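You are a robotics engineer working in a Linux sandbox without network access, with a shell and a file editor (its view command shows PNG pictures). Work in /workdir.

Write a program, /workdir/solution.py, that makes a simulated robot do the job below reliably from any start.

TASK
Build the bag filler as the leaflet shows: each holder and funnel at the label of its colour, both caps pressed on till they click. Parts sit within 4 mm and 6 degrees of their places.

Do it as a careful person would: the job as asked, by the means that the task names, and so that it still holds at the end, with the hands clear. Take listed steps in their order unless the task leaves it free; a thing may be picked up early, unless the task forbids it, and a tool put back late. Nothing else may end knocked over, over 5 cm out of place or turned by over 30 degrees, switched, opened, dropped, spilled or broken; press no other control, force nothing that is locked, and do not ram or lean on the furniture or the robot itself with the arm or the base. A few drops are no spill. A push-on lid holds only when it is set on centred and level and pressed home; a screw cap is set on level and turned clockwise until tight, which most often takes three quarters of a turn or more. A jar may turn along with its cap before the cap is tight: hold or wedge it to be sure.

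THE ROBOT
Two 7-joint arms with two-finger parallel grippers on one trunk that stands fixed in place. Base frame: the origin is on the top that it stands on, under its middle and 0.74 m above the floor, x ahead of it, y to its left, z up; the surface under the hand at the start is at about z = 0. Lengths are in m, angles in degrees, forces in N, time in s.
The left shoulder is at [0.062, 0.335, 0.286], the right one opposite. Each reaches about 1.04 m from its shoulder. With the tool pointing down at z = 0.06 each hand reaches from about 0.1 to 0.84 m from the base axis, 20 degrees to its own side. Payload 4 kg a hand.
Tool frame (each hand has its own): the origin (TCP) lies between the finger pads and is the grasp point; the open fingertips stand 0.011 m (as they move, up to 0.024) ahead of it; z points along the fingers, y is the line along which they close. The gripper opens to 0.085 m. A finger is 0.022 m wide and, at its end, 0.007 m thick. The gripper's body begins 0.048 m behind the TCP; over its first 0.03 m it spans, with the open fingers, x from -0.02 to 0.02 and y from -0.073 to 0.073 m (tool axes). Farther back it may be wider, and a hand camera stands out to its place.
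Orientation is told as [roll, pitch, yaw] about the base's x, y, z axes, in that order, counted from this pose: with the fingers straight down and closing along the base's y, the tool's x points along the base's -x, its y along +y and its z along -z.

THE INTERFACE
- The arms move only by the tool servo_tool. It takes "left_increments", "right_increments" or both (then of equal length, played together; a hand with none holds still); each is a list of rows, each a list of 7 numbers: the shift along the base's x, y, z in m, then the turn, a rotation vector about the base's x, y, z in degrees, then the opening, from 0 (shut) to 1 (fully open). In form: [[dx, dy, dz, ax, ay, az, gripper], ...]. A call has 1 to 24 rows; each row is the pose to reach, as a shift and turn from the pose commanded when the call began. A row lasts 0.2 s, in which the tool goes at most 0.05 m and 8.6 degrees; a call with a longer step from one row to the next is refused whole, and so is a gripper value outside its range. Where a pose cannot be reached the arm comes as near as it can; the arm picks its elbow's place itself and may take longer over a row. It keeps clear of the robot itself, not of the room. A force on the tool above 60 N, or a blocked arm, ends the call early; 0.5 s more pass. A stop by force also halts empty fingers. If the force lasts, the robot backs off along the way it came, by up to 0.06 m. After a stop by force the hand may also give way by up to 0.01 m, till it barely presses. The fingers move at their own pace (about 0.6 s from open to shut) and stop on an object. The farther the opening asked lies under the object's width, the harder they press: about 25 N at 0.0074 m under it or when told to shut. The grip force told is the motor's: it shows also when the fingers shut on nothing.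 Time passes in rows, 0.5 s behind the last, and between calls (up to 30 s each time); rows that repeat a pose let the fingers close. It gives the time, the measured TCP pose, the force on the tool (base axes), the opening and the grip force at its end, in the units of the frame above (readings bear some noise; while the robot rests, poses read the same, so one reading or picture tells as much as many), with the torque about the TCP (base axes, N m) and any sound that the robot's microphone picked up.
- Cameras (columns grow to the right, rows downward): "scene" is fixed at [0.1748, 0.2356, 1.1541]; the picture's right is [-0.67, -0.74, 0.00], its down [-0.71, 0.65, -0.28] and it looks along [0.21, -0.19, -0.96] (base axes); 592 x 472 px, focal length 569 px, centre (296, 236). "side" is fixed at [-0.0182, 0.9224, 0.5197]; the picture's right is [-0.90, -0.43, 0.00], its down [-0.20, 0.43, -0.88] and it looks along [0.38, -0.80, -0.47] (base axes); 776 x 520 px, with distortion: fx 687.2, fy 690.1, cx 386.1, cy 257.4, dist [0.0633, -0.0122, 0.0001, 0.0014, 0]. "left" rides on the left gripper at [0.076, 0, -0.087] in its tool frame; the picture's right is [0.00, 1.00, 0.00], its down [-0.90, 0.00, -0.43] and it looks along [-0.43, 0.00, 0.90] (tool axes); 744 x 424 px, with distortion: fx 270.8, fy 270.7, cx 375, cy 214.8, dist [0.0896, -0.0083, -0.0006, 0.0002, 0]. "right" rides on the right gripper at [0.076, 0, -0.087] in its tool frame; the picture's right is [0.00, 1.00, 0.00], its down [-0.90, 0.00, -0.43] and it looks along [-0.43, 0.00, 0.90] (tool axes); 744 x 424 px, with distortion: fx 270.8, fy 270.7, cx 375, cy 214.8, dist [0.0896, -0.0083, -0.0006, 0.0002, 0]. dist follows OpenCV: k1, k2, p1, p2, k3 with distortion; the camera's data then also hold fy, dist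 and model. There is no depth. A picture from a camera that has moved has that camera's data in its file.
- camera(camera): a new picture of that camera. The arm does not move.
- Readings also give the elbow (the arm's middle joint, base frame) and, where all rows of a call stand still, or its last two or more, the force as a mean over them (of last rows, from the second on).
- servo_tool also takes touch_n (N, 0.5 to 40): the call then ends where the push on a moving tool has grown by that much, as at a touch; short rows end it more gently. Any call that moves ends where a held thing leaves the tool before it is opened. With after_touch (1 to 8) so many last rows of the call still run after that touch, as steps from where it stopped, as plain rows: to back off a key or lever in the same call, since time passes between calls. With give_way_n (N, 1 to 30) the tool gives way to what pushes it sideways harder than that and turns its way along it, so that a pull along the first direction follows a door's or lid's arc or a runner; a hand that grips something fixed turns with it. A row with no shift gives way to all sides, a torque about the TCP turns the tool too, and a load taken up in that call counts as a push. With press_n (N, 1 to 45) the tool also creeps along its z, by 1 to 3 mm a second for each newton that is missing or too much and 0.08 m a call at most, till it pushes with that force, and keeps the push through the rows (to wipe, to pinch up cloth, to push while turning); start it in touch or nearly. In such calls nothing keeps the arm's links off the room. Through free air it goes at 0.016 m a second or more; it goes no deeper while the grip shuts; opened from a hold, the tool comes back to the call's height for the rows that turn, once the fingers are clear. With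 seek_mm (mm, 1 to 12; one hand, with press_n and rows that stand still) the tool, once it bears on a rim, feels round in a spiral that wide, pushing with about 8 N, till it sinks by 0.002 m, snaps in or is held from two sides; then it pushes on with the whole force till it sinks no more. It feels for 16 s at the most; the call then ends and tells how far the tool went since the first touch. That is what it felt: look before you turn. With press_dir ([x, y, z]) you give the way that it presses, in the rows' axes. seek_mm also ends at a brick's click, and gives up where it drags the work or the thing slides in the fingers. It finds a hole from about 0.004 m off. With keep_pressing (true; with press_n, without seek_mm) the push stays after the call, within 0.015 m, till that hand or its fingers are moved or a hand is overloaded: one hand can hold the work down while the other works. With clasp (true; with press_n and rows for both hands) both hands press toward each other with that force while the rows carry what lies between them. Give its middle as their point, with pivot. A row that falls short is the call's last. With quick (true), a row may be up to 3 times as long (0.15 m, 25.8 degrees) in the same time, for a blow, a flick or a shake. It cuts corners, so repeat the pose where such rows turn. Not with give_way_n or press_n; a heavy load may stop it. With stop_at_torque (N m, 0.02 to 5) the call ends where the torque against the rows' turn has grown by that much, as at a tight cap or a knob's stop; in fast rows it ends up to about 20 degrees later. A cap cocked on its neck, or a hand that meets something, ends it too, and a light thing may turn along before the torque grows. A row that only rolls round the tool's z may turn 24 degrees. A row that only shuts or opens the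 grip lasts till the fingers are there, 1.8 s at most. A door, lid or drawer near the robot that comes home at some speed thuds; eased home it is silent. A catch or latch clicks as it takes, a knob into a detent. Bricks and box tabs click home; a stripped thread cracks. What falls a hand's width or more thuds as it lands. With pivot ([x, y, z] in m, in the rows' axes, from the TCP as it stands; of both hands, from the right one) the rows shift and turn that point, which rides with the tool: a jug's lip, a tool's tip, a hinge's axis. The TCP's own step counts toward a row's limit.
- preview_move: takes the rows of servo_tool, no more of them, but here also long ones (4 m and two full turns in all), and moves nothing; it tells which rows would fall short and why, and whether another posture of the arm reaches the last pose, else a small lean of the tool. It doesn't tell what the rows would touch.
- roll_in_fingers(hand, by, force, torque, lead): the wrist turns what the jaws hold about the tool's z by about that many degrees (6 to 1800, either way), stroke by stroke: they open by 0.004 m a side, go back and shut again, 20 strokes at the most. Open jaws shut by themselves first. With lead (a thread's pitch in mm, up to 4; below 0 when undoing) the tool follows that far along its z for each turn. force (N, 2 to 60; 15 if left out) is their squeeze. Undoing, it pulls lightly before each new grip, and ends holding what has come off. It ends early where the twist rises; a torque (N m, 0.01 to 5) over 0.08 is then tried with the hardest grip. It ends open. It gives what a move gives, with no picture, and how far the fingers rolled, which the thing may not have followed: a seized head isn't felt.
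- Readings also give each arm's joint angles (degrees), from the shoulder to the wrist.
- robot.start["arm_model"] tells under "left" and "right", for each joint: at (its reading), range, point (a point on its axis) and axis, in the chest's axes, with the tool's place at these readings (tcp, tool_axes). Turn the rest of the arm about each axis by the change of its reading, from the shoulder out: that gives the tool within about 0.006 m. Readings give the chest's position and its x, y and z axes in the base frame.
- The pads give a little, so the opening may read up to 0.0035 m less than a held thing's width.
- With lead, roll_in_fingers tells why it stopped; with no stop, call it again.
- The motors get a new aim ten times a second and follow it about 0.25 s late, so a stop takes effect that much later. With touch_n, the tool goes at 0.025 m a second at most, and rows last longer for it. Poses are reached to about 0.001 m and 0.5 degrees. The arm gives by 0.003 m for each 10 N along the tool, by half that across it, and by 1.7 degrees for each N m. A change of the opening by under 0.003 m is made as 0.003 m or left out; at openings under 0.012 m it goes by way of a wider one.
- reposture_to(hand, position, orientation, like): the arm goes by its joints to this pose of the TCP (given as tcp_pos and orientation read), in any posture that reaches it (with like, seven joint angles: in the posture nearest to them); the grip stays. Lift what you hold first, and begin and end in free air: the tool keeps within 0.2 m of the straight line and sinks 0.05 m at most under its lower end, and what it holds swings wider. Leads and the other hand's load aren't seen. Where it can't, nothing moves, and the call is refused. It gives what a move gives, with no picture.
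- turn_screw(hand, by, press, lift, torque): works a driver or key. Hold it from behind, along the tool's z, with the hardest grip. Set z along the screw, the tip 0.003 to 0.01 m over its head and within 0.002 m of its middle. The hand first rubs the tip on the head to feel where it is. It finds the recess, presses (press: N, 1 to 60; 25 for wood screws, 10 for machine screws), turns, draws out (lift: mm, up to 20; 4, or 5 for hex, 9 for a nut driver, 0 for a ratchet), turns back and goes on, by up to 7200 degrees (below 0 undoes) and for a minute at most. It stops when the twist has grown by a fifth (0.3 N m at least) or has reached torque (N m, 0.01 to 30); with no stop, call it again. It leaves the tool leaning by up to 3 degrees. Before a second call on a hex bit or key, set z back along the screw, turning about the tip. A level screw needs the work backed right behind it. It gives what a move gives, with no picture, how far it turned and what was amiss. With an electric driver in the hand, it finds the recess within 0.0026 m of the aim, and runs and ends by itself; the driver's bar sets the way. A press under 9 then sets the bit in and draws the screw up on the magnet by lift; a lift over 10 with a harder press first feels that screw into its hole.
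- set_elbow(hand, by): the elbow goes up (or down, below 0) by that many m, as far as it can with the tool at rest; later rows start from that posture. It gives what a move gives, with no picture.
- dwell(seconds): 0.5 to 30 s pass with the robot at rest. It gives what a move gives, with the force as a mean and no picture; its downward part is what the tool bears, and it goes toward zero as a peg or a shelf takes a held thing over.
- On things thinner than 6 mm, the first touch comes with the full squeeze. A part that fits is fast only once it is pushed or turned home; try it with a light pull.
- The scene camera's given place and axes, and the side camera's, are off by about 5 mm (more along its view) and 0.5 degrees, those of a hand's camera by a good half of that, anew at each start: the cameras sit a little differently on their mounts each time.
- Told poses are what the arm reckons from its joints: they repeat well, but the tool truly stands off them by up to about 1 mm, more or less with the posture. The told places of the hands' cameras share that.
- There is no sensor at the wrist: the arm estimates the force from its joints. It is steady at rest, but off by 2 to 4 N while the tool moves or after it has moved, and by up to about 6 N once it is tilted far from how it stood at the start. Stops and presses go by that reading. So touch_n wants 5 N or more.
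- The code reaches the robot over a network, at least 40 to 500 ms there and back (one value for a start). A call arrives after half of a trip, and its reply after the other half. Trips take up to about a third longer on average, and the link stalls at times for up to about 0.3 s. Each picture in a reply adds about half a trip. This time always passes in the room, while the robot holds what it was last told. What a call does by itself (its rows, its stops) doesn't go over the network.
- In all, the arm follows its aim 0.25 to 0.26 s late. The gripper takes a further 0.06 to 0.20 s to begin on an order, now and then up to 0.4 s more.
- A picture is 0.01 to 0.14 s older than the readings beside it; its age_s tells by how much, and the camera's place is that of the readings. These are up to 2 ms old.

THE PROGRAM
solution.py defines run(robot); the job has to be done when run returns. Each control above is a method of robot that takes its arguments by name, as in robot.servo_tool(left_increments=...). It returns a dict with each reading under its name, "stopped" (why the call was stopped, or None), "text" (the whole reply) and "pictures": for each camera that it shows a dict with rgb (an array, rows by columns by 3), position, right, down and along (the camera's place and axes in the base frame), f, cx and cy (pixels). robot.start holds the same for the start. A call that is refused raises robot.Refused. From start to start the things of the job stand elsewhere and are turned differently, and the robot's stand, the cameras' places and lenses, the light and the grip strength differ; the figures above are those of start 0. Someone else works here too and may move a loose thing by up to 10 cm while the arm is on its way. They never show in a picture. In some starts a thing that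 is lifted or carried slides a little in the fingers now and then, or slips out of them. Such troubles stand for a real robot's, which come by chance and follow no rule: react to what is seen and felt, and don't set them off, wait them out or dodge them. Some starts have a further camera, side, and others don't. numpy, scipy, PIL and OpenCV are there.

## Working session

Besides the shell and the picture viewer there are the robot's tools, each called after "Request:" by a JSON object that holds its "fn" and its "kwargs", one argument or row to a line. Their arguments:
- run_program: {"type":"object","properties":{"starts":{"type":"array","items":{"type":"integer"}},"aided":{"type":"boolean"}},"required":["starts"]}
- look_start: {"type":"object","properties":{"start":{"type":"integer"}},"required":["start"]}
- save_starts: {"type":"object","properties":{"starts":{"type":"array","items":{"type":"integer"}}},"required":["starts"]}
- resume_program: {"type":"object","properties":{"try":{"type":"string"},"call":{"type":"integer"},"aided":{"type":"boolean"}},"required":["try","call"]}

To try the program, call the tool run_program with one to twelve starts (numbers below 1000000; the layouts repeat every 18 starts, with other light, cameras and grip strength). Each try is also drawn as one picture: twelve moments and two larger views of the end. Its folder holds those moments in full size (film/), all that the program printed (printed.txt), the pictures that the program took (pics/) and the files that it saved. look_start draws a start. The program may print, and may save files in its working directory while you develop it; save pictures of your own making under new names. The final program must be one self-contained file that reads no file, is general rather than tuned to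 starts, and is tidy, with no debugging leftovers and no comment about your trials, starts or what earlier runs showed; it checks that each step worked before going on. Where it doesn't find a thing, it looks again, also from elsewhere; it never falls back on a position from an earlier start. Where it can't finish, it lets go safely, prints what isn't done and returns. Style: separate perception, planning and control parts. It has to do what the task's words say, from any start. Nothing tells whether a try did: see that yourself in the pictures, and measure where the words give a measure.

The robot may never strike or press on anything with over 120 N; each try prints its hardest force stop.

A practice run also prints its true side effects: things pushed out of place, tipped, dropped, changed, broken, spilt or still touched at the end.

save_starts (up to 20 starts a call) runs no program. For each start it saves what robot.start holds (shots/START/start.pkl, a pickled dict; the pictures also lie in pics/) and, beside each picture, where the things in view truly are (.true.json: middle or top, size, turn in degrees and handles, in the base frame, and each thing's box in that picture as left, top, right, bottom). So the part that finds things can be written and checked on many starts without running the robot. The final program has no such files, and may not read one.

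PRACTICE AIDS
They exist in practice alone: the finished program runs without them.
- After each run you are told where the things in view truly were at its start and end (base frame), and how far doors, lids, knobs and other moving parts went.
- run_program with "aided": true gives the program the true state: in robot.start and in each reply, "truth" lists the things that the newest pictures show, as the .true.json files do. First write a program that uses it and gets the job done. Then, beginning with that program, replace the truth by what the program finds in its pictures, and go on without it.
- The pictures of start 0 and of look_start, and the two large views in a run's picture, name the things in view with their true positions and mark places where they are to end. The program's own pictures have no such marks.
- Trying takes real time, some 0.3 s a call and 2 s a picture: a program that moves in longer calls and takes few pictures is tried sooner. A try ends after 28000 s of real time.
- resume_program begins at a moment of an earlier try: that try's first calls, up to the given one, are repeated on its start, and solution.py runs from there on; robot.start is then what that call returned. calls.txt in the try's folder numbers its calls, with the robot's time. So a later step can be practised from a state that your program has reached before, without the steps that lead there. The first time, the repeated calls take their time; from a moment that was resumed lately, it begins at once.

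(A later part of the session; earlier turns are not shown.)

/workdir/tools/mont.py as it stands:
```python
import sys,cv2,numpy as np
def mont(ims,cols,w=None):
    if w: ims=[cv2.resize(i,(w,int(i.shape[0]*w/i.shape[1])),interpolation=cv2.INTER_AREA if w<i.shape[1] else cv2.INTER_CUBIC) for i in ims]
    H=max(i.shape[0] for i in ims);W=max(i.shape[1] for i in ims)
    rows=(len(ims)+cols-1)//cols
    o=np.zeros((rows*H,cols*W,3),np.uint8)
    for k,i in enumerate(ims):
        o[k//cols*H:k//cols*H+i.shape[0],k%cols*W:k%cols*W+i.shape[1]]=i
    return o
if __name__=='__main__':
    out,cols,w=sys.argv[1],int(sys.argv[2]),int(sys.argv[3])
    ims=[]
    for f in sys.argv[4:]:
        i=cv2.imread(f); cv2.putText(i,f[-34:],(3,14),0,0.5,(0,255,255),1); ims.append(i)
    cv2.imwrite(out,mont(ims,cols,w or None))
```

Request:
{"fn": "run_program", "kwargs": {
  "starts": [10]
}}

```text
start 10: the program ran to its end; ended at 55 s after 29 calls; force stops 0; side effects: none; picture: runs/003_start10/film.png
truly, at the start (base frame, m): filler base middle [0.236, 0.051, 0.013], turned -85.0 degrees; upright middle [0.367, 0.478, 0.078], turned -91.0 degrees; upright middle [0.366, 0.403, 0.078], turned -91.0 degrees; funnel deck middle [0.294, 0.3, 0.021], turned -1.0 degrees; red bag holder middle [0.17, -0.429, 0.032], turned -78.0 degrees; red funnel middle [0.395, -0.28, 0.05], turned -90.0 degrees; stopper middle [0.256, -0.219, 0.047], turned -126.0 degrees; yellow bag holder middle [0.174, -0.177, 0.034], turned -172.0 degrees; yellow funnel middle [0.358, -0.456, 0.023], turned 122.0 degrees; stopper middle [0.532, -0.327, 0.013], turned 128.0 degrees; green bag holder middle [0.18, -0.293, 0.034], turned 87.0 degrees; green funnel middle [0.352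, -0.197, 0.05], turned 93.0 degrees; stopper middle [0.247, -0.35, 0.047], turned -48.0 degrees; locking cap middle [0.206, 0.52, 0.018], turned 82.0 degrees; locking cap middle [0.312, 0.421, 0.018], turned 1.0 degrees; filler leaflet middle [0.573, 0.028, 0.133], turned -90.0 degrees
truly, at the end (base frame, m): filler base middle [0.236, 0.051, 0.013], turned -85.0 degrees; upright middle [0.367, 0.478, 0.078], turned -91.0 degrees; upright middle [0.366, 0.403, 0.078], turned -91.0 degrees; funnel deck middle [0.294, 0.3, 0.021], turned -1.0 degrees; red bag holder middle [0.17, -0.429, 0.032], turned -78.0 degrees; red funnel middle [0.395, -0.28, 0.05], turned -90.0 degrees; stopper middle [0.256, -0.219, 0.047], turned -126.0 degrees; yellow bag holder middle [0.174, -0.177, 0.034], turned -172.0 degrees; yellow funnel middle [0.358, -0.456, 0.023], turned 122.0 degrees; stopper middle [0.532, -0.327, 0.013], turned 128.0 degrees; green bag holder middle [0.18, -0.293, 0.034], turned 87.0 degrees; green funnel middle [0.352, -0.197, 0.05], turned 93.0 degrees; stopper middle [0.247, -0.35, 0.047], turned -48.0 degrees; locking cap middle [0.206, 0.52, 0.018], turned 82.0 degrees; locking cap middle [0.312, 0.421, 0.018], turned 1.0 degrees; filler frame board middle [0.295, 0.385, 0.011], turned -91.0 degrees
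measured one
left cmd [0.3  0.1  0.22] got [0.2992, 0.1, 0.2204] [-0.8, 1.2, 171.0] F [0.5, 0.5, -0.5] w 0.0853 J [-3.7, 18.2, -60.9, 112.7, 20.1, 59.5, -57.3] t 36.4 psi 20.0 [0.1851, 0.3471, 0.687]
left cmd [0.3  0.55 0.22] got [0.2993, 0.5499, 0.22] [-0.8, 1.1, 171.0] F [-0.3, -0.7, -0.3] w 0.0853 J [-67.2, 9.4, -27.4, 115.1, 4.8, 55.4, 46.5] t 40.0 psi 6.3 [0.08, 0.3931, 0.7009]
left cmd [0.32 0.4  0.22] got [0.3196, 0.3999, 0.22] [-0.9, 1.1, 170.9] F [0.2, 0.5, -0.1] w 0.0853 J [-51.2, 1.5, -36.6, 123.1, 1.6, 54.3, 22.7] t 41.6 psi 1.9 [0.0589, 0.34, 0.707]
left cmd [0.32 0.4  0.22] got [0.3198, 0.3998, 0.2197] [-0.2, 0.1, 119.8] F [-0.8, 0.5, -0.2] w 0.0853 J [-51.3, 2.6, -36.8, 122.3, 1.8, 55.4, 73.6] t 43.8 psi 2.7 [0.064, 0.3459, 0.706]
left cmd [0.32 0.4  0.22] got [0.3199, 0.4, 0.2199] [-0.3, 0.1, 59.8] F [-0.4, 1.3, -0.3] w 0.0853 J [-52.4, 2.7, -37.8, 122.2, 1.7, 55.5, 134.0] t 46.1 psi 2.9 [0.0649, 0.3472, 0.7059]
left cmd [0.32 0.4  0.22] got [0.3201, 0.3995, 0.2197] [-0.2, -0.2, 20.0] F [-0.4, 1.6, -0.4] w 0.0853 J [-53.0, 2.7, -38.7, 122.2, 1.9, 55.4, 173.3] t 47.9 psi 2.9 [0.064, 0.3469, 0.706]
left cmd [0.32 0.4  0.22] got [0.3198, 0.3997, 0.2202] [0.1, 0.0, -20.0] F [0.1, 1.1, -0.2] w 0.0853 J [-85.9, 28.4, -95.5, 121.5, 31.5, 65.1, 175.2] t 50.0 psi 37.9 [0.0619, 0.5248, 0.6591]
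left cmd [0.32 0.4  0.22] got [0.3204, 0.4002, 0.2203] [0.1, 0.0, -59.8] F [-1.1, 1.0, 0.8] w 0.0853 J [-67.2, 63.9, -120.4, 121.6, 51.7, 98.9, 175.2] t 51.8 psi 91.0 [0.1911, 0.6819, 0.4763]
left cmd [0.32 0.4  0.22] got [0.3186, 0.3986, 0.2201] [0.2, -0.1, -77.8] F [0.0, 0.2, 0.1] w 0.0853 J [-54.4, 77.8, -134.3, 122.3, 52.4, 117.5, 175.4] t 53.2 psi 116.8 [0.2849, 0.673, 0.3788]
left cmd [0.32 0.4  0.22] got [0.3179, 0.3971, 0.219] [0.2, -0.1, -77.8] F [-0.5, -0.1, 0.2] w 0.0853 J [-54.4, 77.7, -134.1, 122.6, 52.4, 117.2, 175.2] t 54.0 psi 116.5 [0.286, 0.673, 0.3799]
time: 54.8
left_tcp_pos: [0.3179, 0.3973, 0.2191]
left_orientation: [0.2, -0.1, -77.8]
left_force: [-0.5, 0.0, 0.2]
left_moment: [0.09, 0.01, -0.06]
left_grip_width: 0.0853
left_grip_force: 0.1
left_joint angles: [-54.4, 77.7, -134.1, 122.6, 52.4, 117.3, 175.2]
left_elbow: [0.286, 0.673, 0.3799]
left hand out of reach, approached as far as the arm can: row 1
right_tcp_pos: [0.4496, -0.4375, 0.2663]
right_orientation: [0.0, -0.1, 0.0]
right_force: [0.2, 0.6, 0.1]
right_moment: [-0.07, -0.01, 0.0]
right_grip_width: 0.0853
right_grip_force: 0.1
right_joint angles: [112.4, -48.8, 82.2, 97.9, 48.3,
```

```bash
cd /workdir; cat $(ls -d runs/* | tail -1)/printed.txt | sed -E 's/left cmd \[[^]]*\] got//; s/w 0.085[0-9]*//' | head -34
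```

```text
[ 36.6328754   24.23874474   8.14951458  91.6449586   -3.60233402
  64.42626848 152.36613193] [38.6, 24.1, 11.3, 92.0, -5.0, 64.5, 153.8] -3.8
[-65.51075685  47.85641136 -97.5589794   96.2413966   47.38320927
  91.29311927 145.81712328] [112.4, -48.8, 82.2, 97.8, 48.3, 90.5, 146.5] -64.8
repost [-15.1   1.3   0.  123.   -0.   55.7  25.1] [-4.8, 1.1, 10.9, 123.3, -0.3, 55.6, 25.7] [0.32, 0.4001, 0.2195] [0.0, 0.0, 170.1] 0.7 7.2 None
 [0.3604, 0.3999, 0.22] [0.0, -0.1, 170.1] F [-0.3, -0.8, 0.3]  J [-4.0, 6.2, 10.3, 117.6, -1.4, 56.4, 25.0] t 8.2 psi -0.3 [0.1059, 0.3389, 0.7042]
 [0.4004, 0.3998, 0.2197] [0.0, -0.1, 170.1] F [-1.2, 0.6, -0.1]  J [-3.5, 11.2, 9.9, 111.5, -2.3, 57.6, 24.3] t 9.4 psi -1.3 [0.1417, 0.3401, 0.6979]
 [0.4405, 0.3999, 0.219] [0.1, -0.1, 170.1] F [-0.1, 1.6, -0.7]  J [-3.1, 16.1, 9.5, 105.0, -3.1, 59.3, 23.8] t 10.4 psi -1.9 [0.177, 0.3421, 0.6901]
STOP stopped in row 2 (left hand): the arm was blocked (forearm on something outside); the commanded pose is now the measured one
STOP stopped in row 4 (left hand): the arm was blocked (forearm on something outside); the commanded pose is now the measured one
STOP stopped in row 2 (left hand): the arm was blocked (forearm on something outside); the commanded pose is now the measured one
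 [0.4477, 0.3992, 0.2148] [0.2, -0.5, 170.0] F [0.3, 0.3, 0.2]  J [-3.3, 17.6, 9.1, 103.7, -3.2, 59.6, 23.6] t 16.8 psi -2.0 [0.1869, 0.343, 0.687]
STOP stopped in row 2 (left hand): the arm was blocked; the commanded pose is now the measured one
repost [ -88.7   29.1 -101.4  123.    31.3   66.7  -17.8] [-85.6, 28.8, -95.2, 121.3, 31.6, 65.3, -14.6] [0.3202, 0.4004, 0.2197] [0.3, 0.0, 169.9] 38.5 23.0 None
 [0.3203, 0.4003, 0.2198] [0.3, 0.0, 169.9] F [-0.5, 0.2, -0.6]  J [-85.6, 28.8, -95.2, 121.3, 31.6, 65.3, -14.6] t 24.0 psi 38.5 [0.063, 0.5281, 0.658]
 [0.4005, 0.4001, 0.2198] [-0.1, 0.0, 169.9] F [-0.3, 0.5, -0.5]  J [-65.9, 33.3, -80.6, 109.7, 35.7, 68.6, -17.5] t 25.4 psi 40.8 [0.142, 0.5409, 0.641]
 [0.4796, 0.3995, 0.2193] [-0.1, -0.1, 169.9] F [0.1, -0.3, -0.1]  J [-52.2, 39.9, -72.0, 96.2, 39.5, 73.8, -17.8] t 26.5 psi 44.4 [0.2151, 0.5448, 0.6131]
 [0.56, 0.4001, 0.2199] [-0.1, 0.0, 169.9] F [-0.5, 0.9, -0.4]  J [-41.3, 46.8, -66.5, 80.2, 42.8, 80.3, -15.2] t 27.9 psi 48.2 [0.281, 0.5361, 0.5779]
 [0.4492, 0.3998, 0.22] [-0.2, 0.1, 170.0] F [-0.6, 0.1, -0.5]  J [-57.1, 37.1, -74.9, 101.7, 38.1, 71.5, -18.1] t 29.3 psi 43.0 [0.1869, 0.545, 0.625]
 [0.3198, 0.3996, 0.2198] [-0.1, 0.1, 169.9] F [-0.5, 0.9, -0.2]  J [-86.1, 27.5, -94.8, 121.6, 30.8, 64.3, -13.6] t 30.9 psi 36.6 [0.0601, 0.5189, 0.6619]
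 [0.3002, 0.0998, 0.2198] [-0.2, 0.0, 169.9] F [0.0, 1.1, -1.2]  J [-8.1, 22.0, -67.5, 112.1, 23.3, 61.4, -59.5] t 33.3 psi 25.2 [0.209, 0.3601, 0.678]
STOP stopped in row 4 (left hand): the arm was blocked (upper arm on something outside); the commanded pose is now the measured one
 [0.2992, 0.1, 0.2204] [-0.8, 1.2, 171.0] F [0.5, 0.5, -0.5]  J [-3.7, 18.2, -60.9, 112.7, 20.1, 59.5, -57.3] t 36.4 psi 20.0 [0.1851, 0.3471, 0.687]
 [0.2993, 0.5499, 0.22] [-0.8, 1.1, 171.0] F [-0.3, -0.7, -0.3]  J [-67.2, 9.4, -27.4, 115.1, 4.8, 55.4, 46.5] t 40.0 psi 6.3 [0.08, 0.3931, 0.7009]
 [0.3196, 0.3999, 0.22] [-0.9, 1.1, 170.9] F [0.2, 0.5, -0.1]  J [-51.2, 1.5, -36.6, 123.1, 1.6, 54.3, 22.7] t 41.6 psi 1.9 [0.0589, 0.34, 0.707]
 [0.3198, 0.3998, 0.2197] [-0.2, 0.1, 119.8] F [-0.8, 0.5, -0.2]  J [-51.3, 2.6, -36.8, 122.3, 1.8, 55.4, 73.6] t 43.8 psi 2.7 [0.064, 0.3459, 0.706]
 [0.3199, 0.4, 0.2199] [-0.3, 0.1, 59.8] F [-0.4, 1.3, -0.3]  J [-52.4, 2.7, -37.8, 122.2, 1.7, 55.5, 134.0] t 46.1 psi 2.9 [0.0649, 0.3472, 0.7059]
 [0.3201, 0.3995, 0.2197] [-0.2, -0.2, 20.0] F [-0.4, 1.6, -0.4]  J [-53.0, 2.7, -38.7, 122.2, 1.9, 55.4, 173.3] t 47.9 psi 2.9 [0.064, 0.3469, 0.706]
 [0.3198, 0.3997, 0.2202] [0.1, 0.0, -20.0] F [0.1, 1.1, -0.2]  J [-85.9, 28.4, -95.5, 121.5, 31.5, 65.1, 175.2] t 50.0 psi 37.9 [0.0619, 0.5248, 0.6591]
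 [0.3204, 0.4002, 0.2203] [0.1, 0.0, -59.8] F [-1.1, 1.0, 0.8]  J [-67.2, 63.9, -120.4, 121.6, 51.7, 98.9, 175.2] t 51.8 psi 91.0 [0.1911, 0.6819, 0.4763]
 [0.3186, 0.3986, 0.2201] [0.2, -0.1, -77.8] F [0.0, 0.2, 0.1]  J [-54.4, 77.8, -134.3, 122.3, 52.4, 117.5, 175.4] t 53.2 psi 116.8 [0.2849, 0.673, 0.3788]
 [0.3179, 0.3971, 0.219] [0.2, -0.1, -77.8] F [-0.5, -0.1, 0.2]  J [-54.4, 77.7, -134.1, 122.6, 52.4, 117.2, 175.2] t 54.0 psi 116.5 [0.286, 0.673, 0.3799]
time: 54.8
left_tcp_pos: [0.3179, 0.3973, 0.2191]
```

```bash
mkdir -p /workdir/src; cd /workdir; cat > src/00_head.py <<'E'
"""Builds the bag filler: holders, uprights, deck, caps, funnels and stoppers, in the leaflet's order.

The file has five parts: geometry, the models of the things, perception (pictures -> poses),
planning (poses -> grasps and arm paths) and control (the moves, their checks and the job itself).
Lengths are in m, angles in degrees, and a pose is a 4 x 4 matrix in the robot's base frame.
"""
import itertools
from dataclasses import dataclass, field

import cv2
import numpy as np
from scipy import ndimage
from scipy.spatial.transform import Rotation

# ======================================================================================================
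# Geometry
# ======================================================================================================

X, Y, Z = np.eye(3)


def shift(x=0.0, y=0.0, z=0.0):
    pose = np.eye(4)
    pose[:3, 3] = x, y, z
    return pose


def turn(axis, degrees):
    pose = np.eye(4)
    pose[:3, :3] = Rotation.from_rotvec(np.asarray(axis, float) * np.radians(degrees)).as_matrix()
    return pose


def frame(x_axis, y_axis, z_axis, origin):
    pose = np.eye(4)
    pose[:3] = np.column_stack([x_axis, y_axis, z_axis, origin])
    return pose


def inverse(pose):
    result = np.eye(4)
    result[:3, :3] = pose[:3, :3].T
    result[:3, 3] = -pose[:3, :3].T @ pose[:3, 3]
    return result


def carry(pose, points):
    """Points given in the pose's frame, in the frame outside."""
    return np.asarray(points) @ pose[:3, :3].T + pose[:3, 3]


def unit(vectors):
    return vectors / np.maximum(np.linalg.norm(vectors, axis=-1, keepdims=True), 1e-12)


def nudged(pose, step):
    """The pose shifted by step[:3] and turned about its own origin by step[3:] (radians, outer axes)."""
    result = pose.copy()
    result[:3, :3] = Rotation.from_rotvec(step[3:]).as_matrix() @ pose[:3, :3]
    result[:3, 3] += step[:3]
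    return result


def step_between(start, end):
    """The step for which nudged(start, step) is end."""
    return np.r_[end[:3, 3] - start[:3, 3], Rotation.from_matrix(end[:3, :3] @ start[:3, :3].T).as_rotvec()]


def angle_between(a, b):
    return np.degrees(np.arccos(np.clip(unit(a) @ unit(b), -1, 1)))


def heading(direction):
    return np.degrees(np.arctan2(direction[1], direction[0]))


def level_direction(degrees):
    return np.array([np.cos(np.radians(degrees)), np.sin(np.radians(degrees)), 0.0])


@dataclass
class Solid:
    """A box with rounded upright corners; with corners as large as it is wide, a cylinder."""
    pose: np.ndarray
    half: tuple
    corner: float = 0.0

    def moved(self, pose):
        return Solid(pose @ self.pose, self.half, self.corner)


def box(xs, ys, zs):
    spans = np.array([xs, ys, zs], float)
    return Solid(shift(*spans.mean(1)), tuple(np.ptp(spans, axis=1) / 2))


def cylinder(radius, zs, x=0.0, y=0.0):
    return Solid(shift(x, y, np.mean(zs)), (radius, radius, np.ptp(zs) / 2), radius)


def distance_to(solids, points, reach=0.12):
    """Signed distance from each point to the nearest solid; at most reach."""
    flat = points.reshape(-1, 3)
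    nearest = np.full(len(flat), reach)
    low, high = flat.min(0) - reach, flat.max(0) + reach
    for solid in solids:
        axes, middle = solid.pose[:3, :3], solid.pose[:3, 3]
        extent = np.abs(axes) @ solid.half
        if (middle + extent < low).any() or (middle - extent > high).any():
            continue
        x, y, z = np.abs(axes.T @ (flat - middle).T) - np.array(solid.half)[:, None]
        x, y = x + solid.corner, y + solid.corner
        side = np.hypot(np.maximum(x, 0), np.maximum(y, 0)) + np.minimum(np.maximum(x, y), 0) - solid.corner
        gap = np.hypot(np.maximum(side, 0), np.maximum(z, 0)) + np.minimum(np.maximum(side, z), 0)
        np.minimum(nearest, gap, out=nearest)
    return nearest.reshape(points.shape[:-1])

E
cat > src/40_kin.py <<'E'

# ======================================================================================================
# Planning: the arm's kinematics and its room
# ======================================================================================================

HANDS = ("left", "right")
TOOL_DOWN = np.diag([-1.0, 1.0, -1.0, 1.0])
CAMERA_MOUNT = frame(Y, unit(np.array([-0.903, 0, -0.429])), unit(np.array([-0.429, 0, 0.903])), (0.076, 0, -0.087))
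FULL_OPENING = 0.085
UPPER_ARM, FOREARM, WRIST_TO_TCP = 0.4208, 0.3143, 0.3095
JOINT_LOW = np.array([-170, -122, -170, 12, -170, -113, -168])
JOINT_HIGH = np.array([170, 122, 170, 143, 170, 113, 168])
SWIVELS = (-75, -55, -40, -25, 0, 25, 40, 55, 75)


def fingertip_lead(opening):
    """How far the fingertips stand ahead of the TCP: the fingers swing on links as they close."""
    return np.sqrt(0.0575 ** 2 - (opening / 2 - 0.0057) ** 2) - 0.0328


def finger_spheres(opening):
    """The pads of both fingers as rows of x, y, z and radius in the tool frame."""
    tip, inner = fingertip_lead(opening), opening / 2
    return np.array([(x, side * (inner + radius), tip - back, radius)
                     for side in (-1, 1)
                     for back, radius in ((0.003, 0.0037), (0.011, 0.0045), (0.02, 0.0055), (0.031, 0.007))
                     for x in (radius - 0.0115, 0, 0.0115 - radius)])


def hand_spheres(opening):
    """The gripper behind its pads, with the wrist and the cameras."""
    tip, inner = fingertip_lead(opening), opening / 2
    knuckle = 0.063 - 0.012 * (1 - opening / FULL_OPENING)
    links = [(inner + 0.009, tip - 0.045, 0.012), (inner + 0.022, tip - 0.052, 0.011),
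             ((inner + 0.022 + knuckle) / 2, tip - 0.073, 0.012), (knuckle, tip - 0.094, 0.013),
             (inner / 2 + 0.011, tip / 2 - 0.063, 0.013), (0.035, -0.085, 0.018)]
    rows = [(x, side * y, z, radius) for y, z, radius in links for side in (-1, 1) for x in (-0.007, 0.007)]
    rows += [(0, 0, -0.087, 0.024), (0, 0, -0.11, 0.043), (0, 0, -0.145, 0.048), (0, 0, -0.185, 0.048),
             (0, 0, -0.225, 0.046), (0, 0, -0.265, 0.046),
             (0.08, 0, -0.096, 0.027), (0.052, 0, -0.112, 0.015),
             (0.057, -0.027, -0.158, 0.026), (0.057, 0, -0.158, 0.026), (0.057, 0.027, -0.158, 0.026)]
    return np.array(rows)


def gripper_spheres(opening):
    return np.vstack([finger_spheres(opening), hand_spheres(opening)])


def spheres_at(poses, spheres):
    """The spheres' middles for each of the poses."""
    return spheres[:, :3] @ poses[:, :3, :3].transpose(0, 2, 1) + poses[:, None, :3, 3]


def sphere_gaps(solids, poses, spheres):
    """For each pose, the least gap between the spheres and the solids."""
    return (distance_to(solids, spheres_at(np.asarray(poses), spheres)) - spheres[:, 3]).min(1)


class Kinematics:
    """One arm. Postures are rows of seven joint angles, as the robot reads them."""

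    LINK_RADII = np.array([0.052, 0.052, 0.052, 0.055, 0.055, 0.05, 0.046, 0.045, 0.045, 0.045])

    def __init__(self, hand):
        side = 1 if hand == "left" else -1
        self.shoulder = np.array([0.06, 0.33 * side, 0.2859])
        self.signs = np.array([-side, 1, side, 1, side, 1, side])
        self.offsets = [self.shoulder, 0 * X, 0.0118 * side * Y, UPPER_ARM * Z, -0.0128 * side * Y,
                        FOREARM * Z, -0.0003 * side * Y]
        self.column = cylinder(0.05, (0, 0.33), *self.shoulder[:2])

    def chain(self, postures):
        """Tool poses, and a point on and the direction of each joint's axis."""
        angles = np.radians(np.atleast_2d(postures) * self.signs)
        count = len(angles)
        axes, place = np.tile(np.eye(3), (count, 1, 1)), np.zeros((count, 3))
        points, directions = np.zeros((2, count, 7, 3))
        for joint, offset in enumerate(self.offsets):
            about, first, second = (1, 2, 0) if joint % 2 else (2, 0, 1)
            place = place + axes @ offset
            points[:, joint], directions[:, joint] = place, axes[:, :, about] * self.signs[joint]
            cos, sin = np.cos(angles[:, joint, None]), np.sin(angles[:, joint, None])
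            a, b = axes[:, :, first].copy(), axes[:, :, second].copy()
            axes[:, :, first], axes[:, :, second] = cos * a + sin * b, cos * b - sin * a
        tools = np.tile(np.eye(4), (count, 1, 1))
        tools[:, :3, :3] = axes * [-1, -1, 1]
        tools[:, :3, 3] = place + WRIST_TO_TCP * axes[:, :, 2]
        return tools, points, directions

    def tool(self, posture):
        return self.chain(posture)[0][0]

    def links(self, postures):
        """Tool poses, and the middles of the spheres that cover the arm from the shoulder to the wrist."""
        tools, points, directions = self.chain(postures)
        shoulder, elbow, wrist = points[:, 1], points[:, 3], points[:, 5]
        spheres = [shoulder + share * (elbow - shoulder) for share in (0.25, 0.5, 0.75)]
        spheres += [elbow + side * directions[:, 3] for side in (-0.022, 0.022)]
        spheres += [elbow + share * (wrist - elbow) for share in (0.25, 0.5, 0.75)]
        spheres += [wrist + side * directions[:, 5] for side in (-0.015, 0.015)]
        return tools, np.stack(spheres, 1)

    def follow(self, postures, goal, steps=6):
        """Where the arm ends when it takes the tool straight to the goal with the least joint motion."""
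        postures = np.array(np.atleast_2d(postures), float)
        for left in list(range(steps, 0, -1)) + [1, 1, 1]:
            tools, points, directions = self.chain(postures)
            miss = np.hstack([goal[..., :3, 3] - tools[:, :3, 3], Rotation.from_matrix(
                goal[..., :3, :3] @ tools[:, :3, :3].transpose(0, 2, 1)).as_rotvec()])
            jacobian = np.concatenate([np.cross(directions, tools[:, None, :3, 3] - points), directions], 2)
            weights = np.linalg.solve(jacobian.transpose(0, 2, 1) @ jacobian + 1e-5 * np.eye(6), miss[..., None])
            postures += np.degrees(np.clip(jacobian @ weights / left, -0.5, 0.5))[..., 0]
        reached = np.linalg.norm(miss, axis=1) < 0.001
        return postures, reached & (postures > JOINT_LOW).all(1) & (postures < JOINT_HIGH).all(1)

    def postures(self, goal, swivels=SWIVELS):
        """Postures within the joints' ranges that put the tool at the goal, for some swivels of the elbow."""
        to_wrist = goal[:3, 3] - WRIST_TO_TCP * goal[:3, 2] - self.shoulder
        span = np.linalg.norm(to_wrist)
        if not 0.23 < span < 0.735:
            return np.zeros((0, 7))
        bend = np.arccos((span ** 2 - UPPER_ARM ** 2 - FOREARM ** 2) / (2 * UPPER_ARM * FOREARM))
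        along = (span ** 2 + UPPER_ARM ** 2 - FOREARM ** 2) / (2 * span)
        aside = unit(np.cross(Z, to_wrist))
        above = np.cross(to_wrist / span, aside)
        guesses = []
        for swivel in np.radians(swivels):
            elbow = along * to_wrist / span + np.sqrt(UPPER_ARM ** 2 - along ** 2) * (
                np.cos(swivel) * above + np.sin(swivel) * aside)
            upper, fore = unit(elbow), unit(to_wrist - elbow)
            hinge = unit(np.cross(upper, fore))
            shoulder = self._ball_angles(np.column_stack([np.cross(hinge, upper), hinge, upper]), 1)
            wrist = np.array([np.cross(hinge, fore), hinge, fore]) @ goal[:3, :3] * [-1, -1, 1]
            guesses += [np.r_[shoulder, bend, self._ball_angles(wrist, flip)] for flip in (1, -1)]
        postures, good = self.follow(np.degrees(guesses) * self.signs, goal, steps=1)
        return postures[good]

    @staticmethod
    def _ball_angles(axes, flip):
        return (np.arctan2(flip * axes[1, 2], flip * axes[0, 2]), flip * np.arccos(np.clip(axes[2, 2], -1, 1)),
                np.arctan2(flip * axes[2, 1], -flip * axes[2, 0]))

    def solids(self, posture):
        """The whole arm as an obstacle."""
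        tools, middles = self.links(posture)
        hand = gripper_spheres(FULL_OPENING)
        hand = hand[(hand[:, 3] > 0.02) | (hand[:, 0] == 0)]
        balls = list(zip(middles[0], self.LINK_RADII + 0.015)) + list(zip(carry(tools[0], hand[:, :3]), hand[:, 3] + 0.02))
        return [self.column] + [Solid(shift(*middle), (radius,) * 3, radius) for middle, radius in balls]


class Space:
    """What one arm, with the spheres that ride on its tool, has to keep clear of."""

    LINK_GAP = 0.012
    SAMPLE_DEGREES = 2.0

    def __init__(self, arm, solids, riders):
        self.arm, self.solids, self.riders = arm, solids, riders

    def gaps(self, postures):
        """For each posture, the least gap of the links and the least gap of what rides on the tool."""
        tools, middles = self.arm.links(postures)
        links = (distance_to(self.solids, middles) - self.arm.LINK_RADII).min(1)
        points = spheres_at(tools, self.riders)
        riders = distance_to(self.solids + [self.arm.column], points)
        for sphere in range(3):
            riders = np.minimum(riders, np.linalg.norm(points - middles[:, sphere, None], axis=2) - 0.06)
        return links, (riders - self.riders[:, 3]).min(1)

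    def free(self, postures, gap):
        links, riders = self.gaps(postures)
        return (links > self.LINK_GAP) & (riders > gap)

    def passable(self, start, end, gap):
        """Whether the straight joint path is free. Near an end that is tight it may be as tight as that end."""
        travel = np.abs(end - start).max()
        shares = np.linspace(0, 1, int(travel / self.SAMPLE_DEGREES) + 3)
        for tested in (np.r_[shares[:-1:5], 1], shares):
            for gaps, wanted in zip(self.gaps(start + tested[:, None] * (end - start)), (self.LINK_GAP, gap)):
                allowed = np.minimum(gaps[0] + 0.0003 * travel * tested, gaps[-1] + 0.0003 * travel * (1 - tested))
                if (gaps < np.minimum(wanted, allowed - 0.002)).any():
                    return False
        return True

    def stations(self, start, end, gap):
        """Free postures over the table that a path may go by."""
        found = []
        ends = [self.arm.tool(posture) for posture in (start, end)]
        for posture, tool in zip((start, end), ends):
            for height in (0.2, 0.25, 0.28):
                lifted, good = self.arm.follow(posture, shift(z=max(height - tool[2, 3], 0.01)) @ tool)
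                found.append(lifted[good])
        chance = np.random.default_rng(0)
        for _ in range(45):
            place = ends[0][:3, 3] + chance.uniform() * (ends[1] - ends[0])[:3, 3] + chance.normal(0, 0.07, 3)
            lean = turn(level_direction(chance.uniform(0, 360)), chance.uniform(0, 40))
            goal = shift(*place[:2], chance.uniform(0.18, 0.31)) @ lean @ turn(Z, chance.uniform(0, 360)) @ TOOL_DOWN
            found.append(self.arm.postures(goal))
        found = np.vstack(found)
        return found[self.free(found, gap)] if len(found) else found

    def path(self, start, end, gap=0.02):
        """Postures after start, up to end, joined by free straight joint paths; None if none is found."""
        if self.passable(start, end, gap):
            return [end]
        stations = self.stations(start, end, gap)
        out, back = joint_travel(stations, start), joint_travel(stations, end)
        reached, leading = [], []
        for index in np.argsort(out + back)[:70]:
            legs = self.passable(start, stations[index], gap), self.passable(stations[index], end, gap)
            if all(legs):
                return [stations[index], end]
            reached += [index] * legs[0]
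            leading += [index] * legs[1]
        pairs = sorted(itertools.product(reached, leading),
                       key=lambda pair: out[pair[0]] + joint_travel(*stations[list(pair)]) + back[pair[1]])
        for first, second in pairs[:80]:
            if self.passable(stations[first], stations[second], gap):
                return [stations[first], stations[second], end]
        return None


def joint_travel(a, b):
    return np.linalg.norm((a - b) * [1, 1, 1, 1, 0.7, 0.7, 0.5], axis=-1)

E
cat > tools/t_kin.py <<'E'
import sys,pickle,time;sys.path.insert(0,'tools')
exec(open('src/00_head.py').read()+open('src/40_kin.py').read())
from mont import mont
np.set_printoptions(precision=4,suppress=True,linewidth=150)
def proj(c,P):
    P=np.atleast_2d(P)-c['position'];x=P@c['right']/(P@c['along']);y=P@c['down']/(P@c['along'])
    k=c.get('dist',np.zeros(5));r=x*x+y*y;s=1+k[0]*r+k[1]*r*r
    return np.c_[c['f']*(x*s+2*k[2]*x*y+k[3]*(r+2*x*x))+c['cx'],c.get('fy',c['f'])*(y*s+k[2]*(r+2*y*y)+2*k[3]*x*y)+c['cy']],P@c['along']
for s in (0,4,6,10):
  d=pickle.load(open(f'shots/{s}/start.pkl','rb'))
  for h in HANDS:
    k=Kinematics(h);print(k.tool(np.array(d[h+'_joint angles']))[:3,3]-d[h+'_tcp_pos'])
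k=Kinematics('left')
q=np.array([-85.6, 28.8, -95.2, 121.3, 31.6, 65.3, -14.6])
print(k.follow(q,shift(0.24)@k.tool(q)),[-41.3, 46.8, -66.5, 80.2, 42.8, 80.3, -15.2])
t=time.time();print(k.postures(k.tool(q)).round(0),time.time()-t)
ims=[]
for s,cam in ((4,'side'),(9,'side')):
    d=pickle.load(open(f'shots/{s}/start.pkl','rb'));c=d['pictures'][cam];im=cv2.resize(c['rgb'][...,::-1],None,fx=2,fy=2)
    im=cv2.convertScaleAbs(im,alpha=1.6)
    T,m=k.links(np.array(d['left_joint angles']));g=gripper_spheres(0.085)
    uv,z=proj(c,np.vstack([m[0],carry(T[0],g[:,:3])]))
    for p,zz,r in zip(uv,z,np.r_[k.LINK_RADII,g[:,3]]): cv2.circle(im,tuple(np.int32(p*2)),int(2*r*c['f']/zz),(0,255,0),1)
    ims.append(im[:620,200:1200])
cv2.imwrite('view/a.png',mont(ims,2))
E
python3 tools/t_kin.py
```

```text
[ 0.0001  0.0001 -0.    ]
[-0.0003 -0.0002  0.    ]
[0.0004 0.0004 0.0004]
[ 0.0004 -0.0005 -0.0001]
[ 0.0003 -0.0003 -0.0002]
[0.     0.0001 0.0002]
[ 0.      0.0004 -0.0005]
[ 0.0003 -0.0005  0.0005]
(array([[-41.1278,  46.3912, -65.5655,  80.0211,  41.7801,  79.9014, -14.2589]]), array([ True])) [-41.3, 46.8, -66.5, 80.2, 42.8, 80.3, -15.2]
[[  49.   52.  120.  124.  -43.   89.   96.]
 [  49.   52.  120.  124.  137.  -89.  -84.]
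 [  57.   38.  112.  124.  -36.   76.   82.]
 [  56.   39.  112.  124.  143.  -76.  -98.]
 [  62.   28.  107.  125.  -29.   67.   69.]
 [  62.   28.  106.  124.  151.  -67. -111.]
 [  68.   16.  101.  125.  -19.   60.   54.]
 [  68.   16.  101.  124.  161.  -60. -126.]
 [ -15.    1.    0.  123.   -0.   56.   26.]
 [ -87.   20.  -88.  121.   22.   60.   -2.]
 [ -85.   30.  -96.  121.   33.   66.  -16.]
 [ -85.   30.  -96.  121. -147.  -66.  164.]
 [ -81.   41. -103.  121.   41.   74.  -29.]
 [ -81.   41. -103.  121. -139.  -74.  151.]
 [ -74.   54. -113.  121.   48.   88.  -44.]
 [ -74.   54. -113.  122. -132.  -88.  136.]] 0.004108905792236328
```

View /workdir/view/a.png

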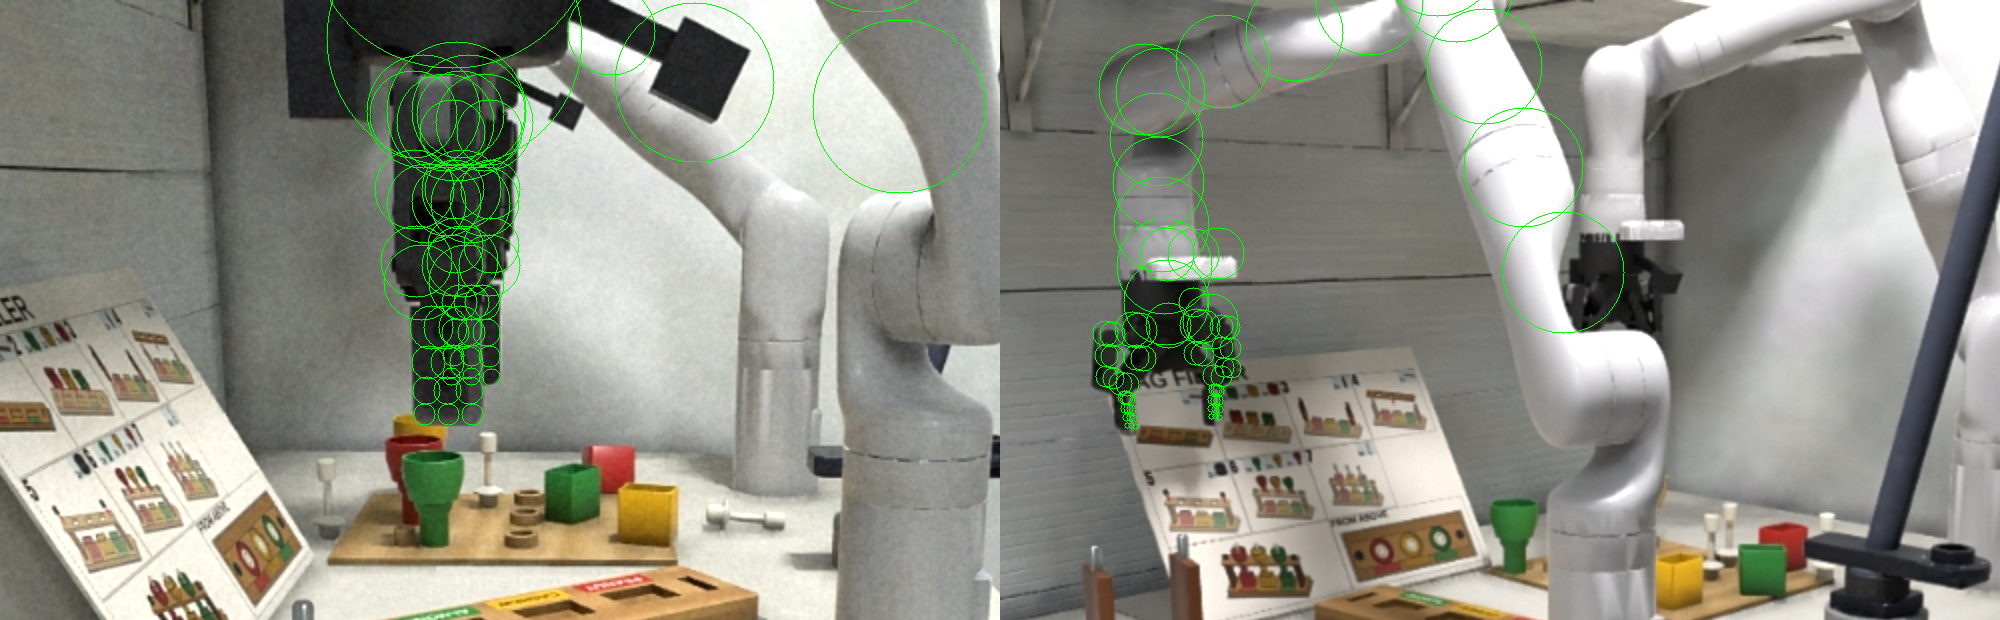

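```bash
cd /workdir; sed -i 's/(0.08, 0, -0.096, 0.027), (0.052, 0, -0.112, 0.015),/(0.082, 0, -0.098, 0.023), (0.052, 0, -0.112, 0.015), (-0.038, 0, -0.103, 0.022),/' src/40_kin.py
cat > tools/explib2.py <<'E'
import pickle,time
def tpose(t): return shift(*t['centre'])@turn(Z,t['yaw'])
def truth_solids(things):
    s=[box((-1,1),(-1,1.5),(-0.1,0)),box((0.25,1),(-1,1.5),(0.657,0.68)),box((0.68,1),(-1,1.5),(0,1)),box((-1,1),(-1,-0.65),(0,1)),
       box((-0.11,0.075),(-0.055,0.055),(0,0.135)),Solid(shift(-0.085,0,0.44)@turn(Y,-12.4),(0.03,0.03,0.33),0.03)]
    for t in things:
        if 'leaflet' in t['name']: s.append(Solid(shift(*t['centre'])@turn(Y,36)@shift(0.05),(0.055,0.21,0.165)))
        elif t['tilt']>30: s.append(cylinder(0.05,(0,0.06),*t['centre'][:2]))
        else: s.append(Solid(tpose(t),tuple(np.array(t['size'])/2)))
    return s
def read_pose(o,h):
    T=shift(*o[h+'_tcp_pos']);T[:3,:3]=Rotation.from_euler('xyz',o[h+'_orientation'],degrees=True).as_matrix();return T@TOOL_DOWN
def view_pose(target,dist,az,lean,beta=10):
    R=turn(Z,az)@turn(Y,-lean)@TOOL_DOWN;C=R@CAMERA_MOUNT
    ray=C[:3,2]*np.cos(np.radians(beta))-C[:3,1]*np.sin(np.radians(beta))
    return shift(*(np.array(target)-dist*ray-C[:3,3]))@R
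class Rig:
    def __init__(s,robot):
        s.r=robot;s.o=robot.start;s.k={h:Kinematics(h) for h in HANDS};s.things=list(robot.start['truth']);s.g={h:1.0 for h in HANDS};s.log=[]
    def q(s,h): return np.array(s.o[h+'_joint angles'])
    def space(s,h):
        oh=HANDS[h=='left']
        return Space(s.k[h],truth_solids(s.things)+s.k[oh].solids(s.q(oh)),gripper_spheres(s.g[h]*0.085))
    def travel(s,h,T,gap=0.012,then=None):
        sp=s.space(h);Q=s.k[h].postures(T)
        if len(Q): Q=Q[sp.free(Q,gap)]
        if len(Q) and then is not None:
            Q2,ok=s.k[h].follow(Q,then);Q=Q[ok&(sp.gaps(Q2)[0]>0.012)]
        if not len(Q): return False
        for q in Q[np.argsort(joint_travel(Q,s.q(h)))][:3]:
            p=sp.path(s.q(h),q)
            if p is None: continue
            for e in p:
                a=s.q(h);n=int(np.abs(e-a).max()/60)+1
                for i in range(n):
                    m=a+(e-a)*(i+1)/n;Tm=s.k[h].tool(m)
                    t0=s.o['time']
                    try:
                        s.o=s.r.reposture_to(hand=h,position=Tm[:3,3].tolist(),orientation=Rotation.from_matrix((Tm@TOOL_DOWN)[:3,:3]).as_euler('xyz',degrees=True).tolist(),like=m.tolist())
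                    except s.r.Refused as ex:
                        print('refused',ex,m.round());return False
                    print(h,'hop',round(np.abs(e-a).max()/n),'deg',round(s.o['time']-t0,1),'s err',np.abs(s.q(h)-m).max().round(1),(step_between(Tm,read_pose(s.o,h))*[1e3,1e3,1e3,57,57,57]).round(1),s.o['stopped'] or '')
            return True
        print('no path');return False
    def go(s,h,T=None,g=None,v=0.03,hold=1,**kw):
        if g is not None:s.g[h]=g
        d=np.zeros(6) if T is None else step_between(read_pose(s.o,h),T);d[3:]=np.degrees(d[3:])
        n=min(24-hold,max(1,int(np.ceil(max(np.linalg.norm(d[:3])/v,np.linalg.norm(d[3:])/8)))))
        rows=[[*map(float,d*(i+1)/n),s.g[h]] for i in range(n)];rows+=[rows[-1]]*hold
        s.o=s.r.servo_tool(**{h+'_increments':rows},**kw)
        print(h,'go',s.o[h+'_tcp_pos'],s.o[h+'_orientation'],'F',s.o[h+'_force'],'w',s.o[h+'_grip_width'],s.o[h+'_grip_force'],s.o['stopped'] or '',{k:v for k,v in s.o.items() if k not in s.r.start and 'allow' not in k})
    def snap(s,h,tag):
        o=s.r.camera(camera=h);s.log.append(dict(tag=tag,hand=h,pic=o['pictures'][h],truth=o.get('truth'),tools={k:read_pose(s.o,k) for k in HANDS},w={k:s.o[k+'_grip_width'] for k in HANDS}))
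        for t in o.get('truth',[]):
            if not any(t['name']==u['name'] and np.linalg.norm(np.subtract(t['centre'],u['centre']))<0.003 for u in s.things) and 'board' in t['name']: s.things.append(t)
    def save(s): pickle.dump(s.log,open('log.pkl','wb'))
    def find(s,name,i=0): return [t for t in s.things if t['name']==name][i]
E
cat src/00_head.py src/40_kin.py tools/explib2.py > solution.py; cat >> solution.py <<'E'
def run(robot):
    g=Rig(robot)
    def views(h,tag,target,specs):
        for d,az,lean in specs:
            if g.travel(h,view_pose(target,d,az,lean)): g.snap(h,tag)
            else: print('skip',tag,d,az,lean)
    b=np.array(g.find('filler base')['centre'])+[0,0,0.013]
    base=[(0.22,20,0),(0.2,70,0),(0.17,120,-10),(0.2,180,0),(0.17,240,10),(0.2,300,0),(0.28,200,0),(0.2,100,25),(0.2,290,25)]
    views('left','base',b,base)
    views('left','deck',g.find('funnel deck')['centre'],[(0.2,270,0),(0.2,180,0),(0.2,90,0),(0.2,90,30),(0.2,20,0)])
    u=np.array(g.find('upright',0)['centre'])
    views('left','upright',u,[(0.2,270,20),(0.17,270,50),(0.2,200,30),(0.2,330,35),(0.2,180,0),(0.2,120,10)])
    views('left','pin',u+[0,0,0.055],[(0.13,270,50),(0.13,200,30)])
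    views('left','cap',g.find('locking cap',1)['centre'],[(0.15,280,0),(0.15,270,30),(0.15,330,20)])
    g.travel('left',shift(0.25,0.62,0.26)@turn(Z,200)@TOOL_DOWN)
    views('right','base',b,base[:6])
    views('right','holder',g.find('yellow bag holder')['centre'],[(0.16,270,0),(0.16,270,35),(0.16,180,0),(0.16,200,20),(0.16,90,0)])
    views('right','funnel',np.array(g.find('yellow funnel')['centre'])+[0,0,0.01],[(0.18,90,0),(0.16,90,45),(0.18,150,10),(0.16,130,40),(0.18,30,10),(0.18,200,-10)])
    views('right','stopper',g.find('stopper',1)['centre'],[(0.17,90,0),(0.15,90,45),(0.15,70,45),(0.17,180,10),(0.17,20,15)])
    views('right','board',[0.35,-0.28,0.008],[(0.33,180,0),(0.33,90,0),(0.33,270,0)])
    g.save()
E
```

```text
(no output)
```

Request:
{"fn": "run_program", "kwargs": {
  "starts": [0],
  "aided": true
}}

```text
start 0: the program ran to its end; ended at 408 s after 158 calls; force stops 0; side effects: none; picture: runs/004_start0/film.png
truly, at the start (base frame, m): filler base middle [0.311, 0.022, 0.013], turned -154.0 degrees; upright middle [0.429, 0.523, 0.078], turned -87.0 degrees; upright middle [0.433, 0.448, 0.078], turned -87.0 degrees; funnel deck middle [0.369, 0.339, 0.021], turned 3.0 degrees; red bag holder middle [0.178, -0.361, 0.032], turned 162.0 degrees; red funnel middle [0.445, -0.28, 0.05], turned -90.0 degrees; stopper middle [0.371, -0.22, 0.047], turned 149.0 degrees; yellow bag holder middle [0.268, -0.153, 0.034], turned 94.0 degrees; yellow funnel middle [0.474, -0.411, 0.05], turned -32.0 degrees; stopper middle [0.377, -0.401, 0.047], turned 105.0 degrees; green bag holder middle [0.177, -0.281, 0.032], turned -143.0 degrees; green funnel middle [0.46, -0.147, 0.05], turned -177.0 degrees; stopper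 middle [0.292, -0.382, 0.047], turned 25.0 degrees; locking cap middle [0.181, 0.417, 0.01], turned -152.0 degrees; locking cap middle [0.325, 0.446, 0.018], turned 8.0 degrees; filler leaflet middle [0.62, 0.05, 0.133], turned -90.0 degrees
truly, at the end (base frame, m): filler base middle [0.311, 0.022, 0.013], turned -154.0 degrees; upright middle [0.429, 0.523, 0.078], turned -87.0 degrees; upright middle [0.433, 0.448, 0.078], turned -87.0 degrees; funnel deck middle [0.369, 0.339, 0.021], turned 3.0 degrees; red bag holder middle [0.178, -0.361, 0.032], turned 162.0 degrees; red funnel middle [0.445, -0.28, 0.05], turned -90.0 degrees; stopper middle [0.371, -0.22, 0.047], turned 149.0 degrees; yellow bag holder middle [0.268, -0.153, 0.034], turned 94.0 degrees; yellow funnel middle [0.474, -0.411, 0.05], turned -32.0 degrees; stopper middle [0.377, -0.401, 0.047], turned 105.0 degrees; green bag holder middle [0.177, -0.281, 0.032], turned -143.0 degrees; green funnel middle [0.46, -0.147, 0.05], turned -177.0 degrees; stopper middle [0.292, -0.382, 0.047], turned 25.0 degrees; locking cap middle [0.181, 0.417, 0.01], turned -152.0 degrees; locking cap middle [0.325, 0.446, 0.018], turned 8.0 degrees; funnel board middle [0.35, -0.28, 0.012], turned -90.0 degrees
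.2  0.2 -0.3  0.   0.3  0. ] 
right hop 48 deg 3.2 s err 4.0 [-0.3 -0.6 -0.2 -0.  -0.2 -0.1] 
skip funnel 0.16 90 45
right hop 57 deg 4.5 s err 3.6 [-0.2  0.2 -0.4  0.   0.1  0. ] 
right hop 57 deg 3.8 s err 0.9 [-0.3 -0.6 -0.4  0.1  0.3  0.2] 
right hop 57 deg 4.0 s err 2.5 [-0.2  0.1 -0.3  0.  -0.2  0.1] 
right hop 57 deg 4.0 s err 1.7 [-0.1  0.1 -0.  -0.   0.   0. ] 
right hop 57 deg 3.9 s err 1.7 [-0.1 -0.6 -0.1  0.   0.  -0.2] 
right hop 54 deg 4.4 s err 3.0 [ 0.  -0.4  0.2  0.1 -0.1 -0.1] 
right hop 54 deg 3.7 s err 3.1 [-0.3  0.4 -0.3 -0.   0.2 -0.1] 
right hop 54 deg 3.8 s err 0.5 [-0.7 -0.1 -0.2  0.   0.2 -0.1] 
right hop 54 deg 3.7 s err 3.9 [-0.1 -0.5  0.5 -0.2 -0.1 -0. ] 
right hop 54 deg 3.7 s err 5.3 [ 0.   0.2  0.3  0.2 -0.1 -0. ] 
right hop 34 deg 2.7 s err 2.5 [ 0.5  0.2  0.2 -0.2  0.2 -0.1] 
right hop 34 deg 2.4 s err 0.4 [-0.3 -0.2 -0.3  0.3  0.   0.2] 
right hop 37 deg 3.2 s err 2.8 [-0.5 -0.1  0.1  0.  -0.  -0.2] 
right hop 37 deg 2.6 s err 4.5 [ 0.1 -0.3 -0.1 -0.1  0.1  0.2] 
right hop 31 deg 2.4 s err 1.9 [ 0.1  0.4  0.1  0.1 -0.   0. ] 
right hop 57 deg 4.4 s err 0.5 [-0.  -0.1 -0.3 -0.2 -0.2  0.1] 
right hop 57 deg 3.9 s err 1.0 [-0.4 -0.4 -0.4  0.1 -0.2  0.2] 
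right hop 57 deg 3.8 s err 2.7 [ 0.2  0.1 -0.2  0.  -0.   0.1] 
no path
skip stopper 0.17 90 0
skip stopper 0.15 90 45
skip stopper 0.15 70 45
right hop 30 deg 3.8 s err 1.5 [ 0.4  0.1  0.5  0.1 -0.1 -0.2] 
right hop 56 deg 4.2 s err 3.8 [-0.1 -0.  -0.1  0.3 -0.  -0.1] 
right hop 56 deg 4.0 s err 0.5 [-0.3 -0.3  0.  -0.1  0.1  0.2] 
right hop 56 deg 3.6 s err 6.2 [ 0.2 -0.4  0.1 -0.1  0.1 -0.1] 
right hop 56 deg 3.8 s err 7.6 [-0.3  0.1 -0.1  0.  -0.  -0.3] 
right hop 48 deg 4.1 s err 0.4 [-0.1  0.  -0.1 -0.2 -0.1  0. ] 
right hop 48 deg 3.3 s err 2.6 [-0.2  0.1  0.1 -0.2 -0.2  0. ] 
right hop 48 deg 3.7 s err 3.3 [-0.  -0.5  0.5 -0.1 -0.1  0.2] 
right hop 48 deg 3.4 s err 2.1 [ 0.2 -0.1 -0.1 -0.1 -0.2  0.2] 
right hop 48 deg 3.4 s err 0.7 [ 0.1 -0.  -0.7 -0.2  0.1  0.1] 
right hop 49 deg 4.0 s err 0.9 [-0.4 -0.2 -0.1 -0.  -0.  -0.1] 
right hop 49 deg 3.5 s err 1.4 [ 0.5  0.1 -0.4 -0.1  0.  -0.1] 
right hop 49 deg 3.6 s err 0.2 [ 0.1  0.4 -0.2 -0.2  0.1  0. ] 
right hop 49 deg 3.4 s err 2.1 [ 0.   0.2 -0.  -0.   0.1 -0.1] 
right hop 49 deg 3.5 s err 2.6 [ 0.2  0.4  0.5 -0.   0.1  0.2] 
right hop 52 deg 4.1 s err 1.5 [-0.   0.1 -0.3 -0.2 -0.   0.2] 
right hop 52 deg 3.6 s err 1.9 [ 0.3 -0.2  0.3 -0.   0.3 -0.2] 
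right hop 52 deg 3.8 s err 1.6 [-0.2 -0.1 -0.  -0.   0.1  0.2]
```

```bash
cd /workdir; grep -v hop $(ls -d runs/* | tail -1)/printed.txt | cut -c1-300; grep hop $(ls -d runs/* | tail -1)/printed.txt | awk '{print $8}' | sort -n | tail -5
```

```text
skip base 0.2 100 25
skip cap 0.15 280 0
skip cap 0.15 270 30
skip funnel 0.16 90 45
no path
skip stopper 0.17 90 0
skip stopper 0.15 90 45
skip stopper 0.15 70 45
5.4
6.2
6.7
7.1
7.6
```

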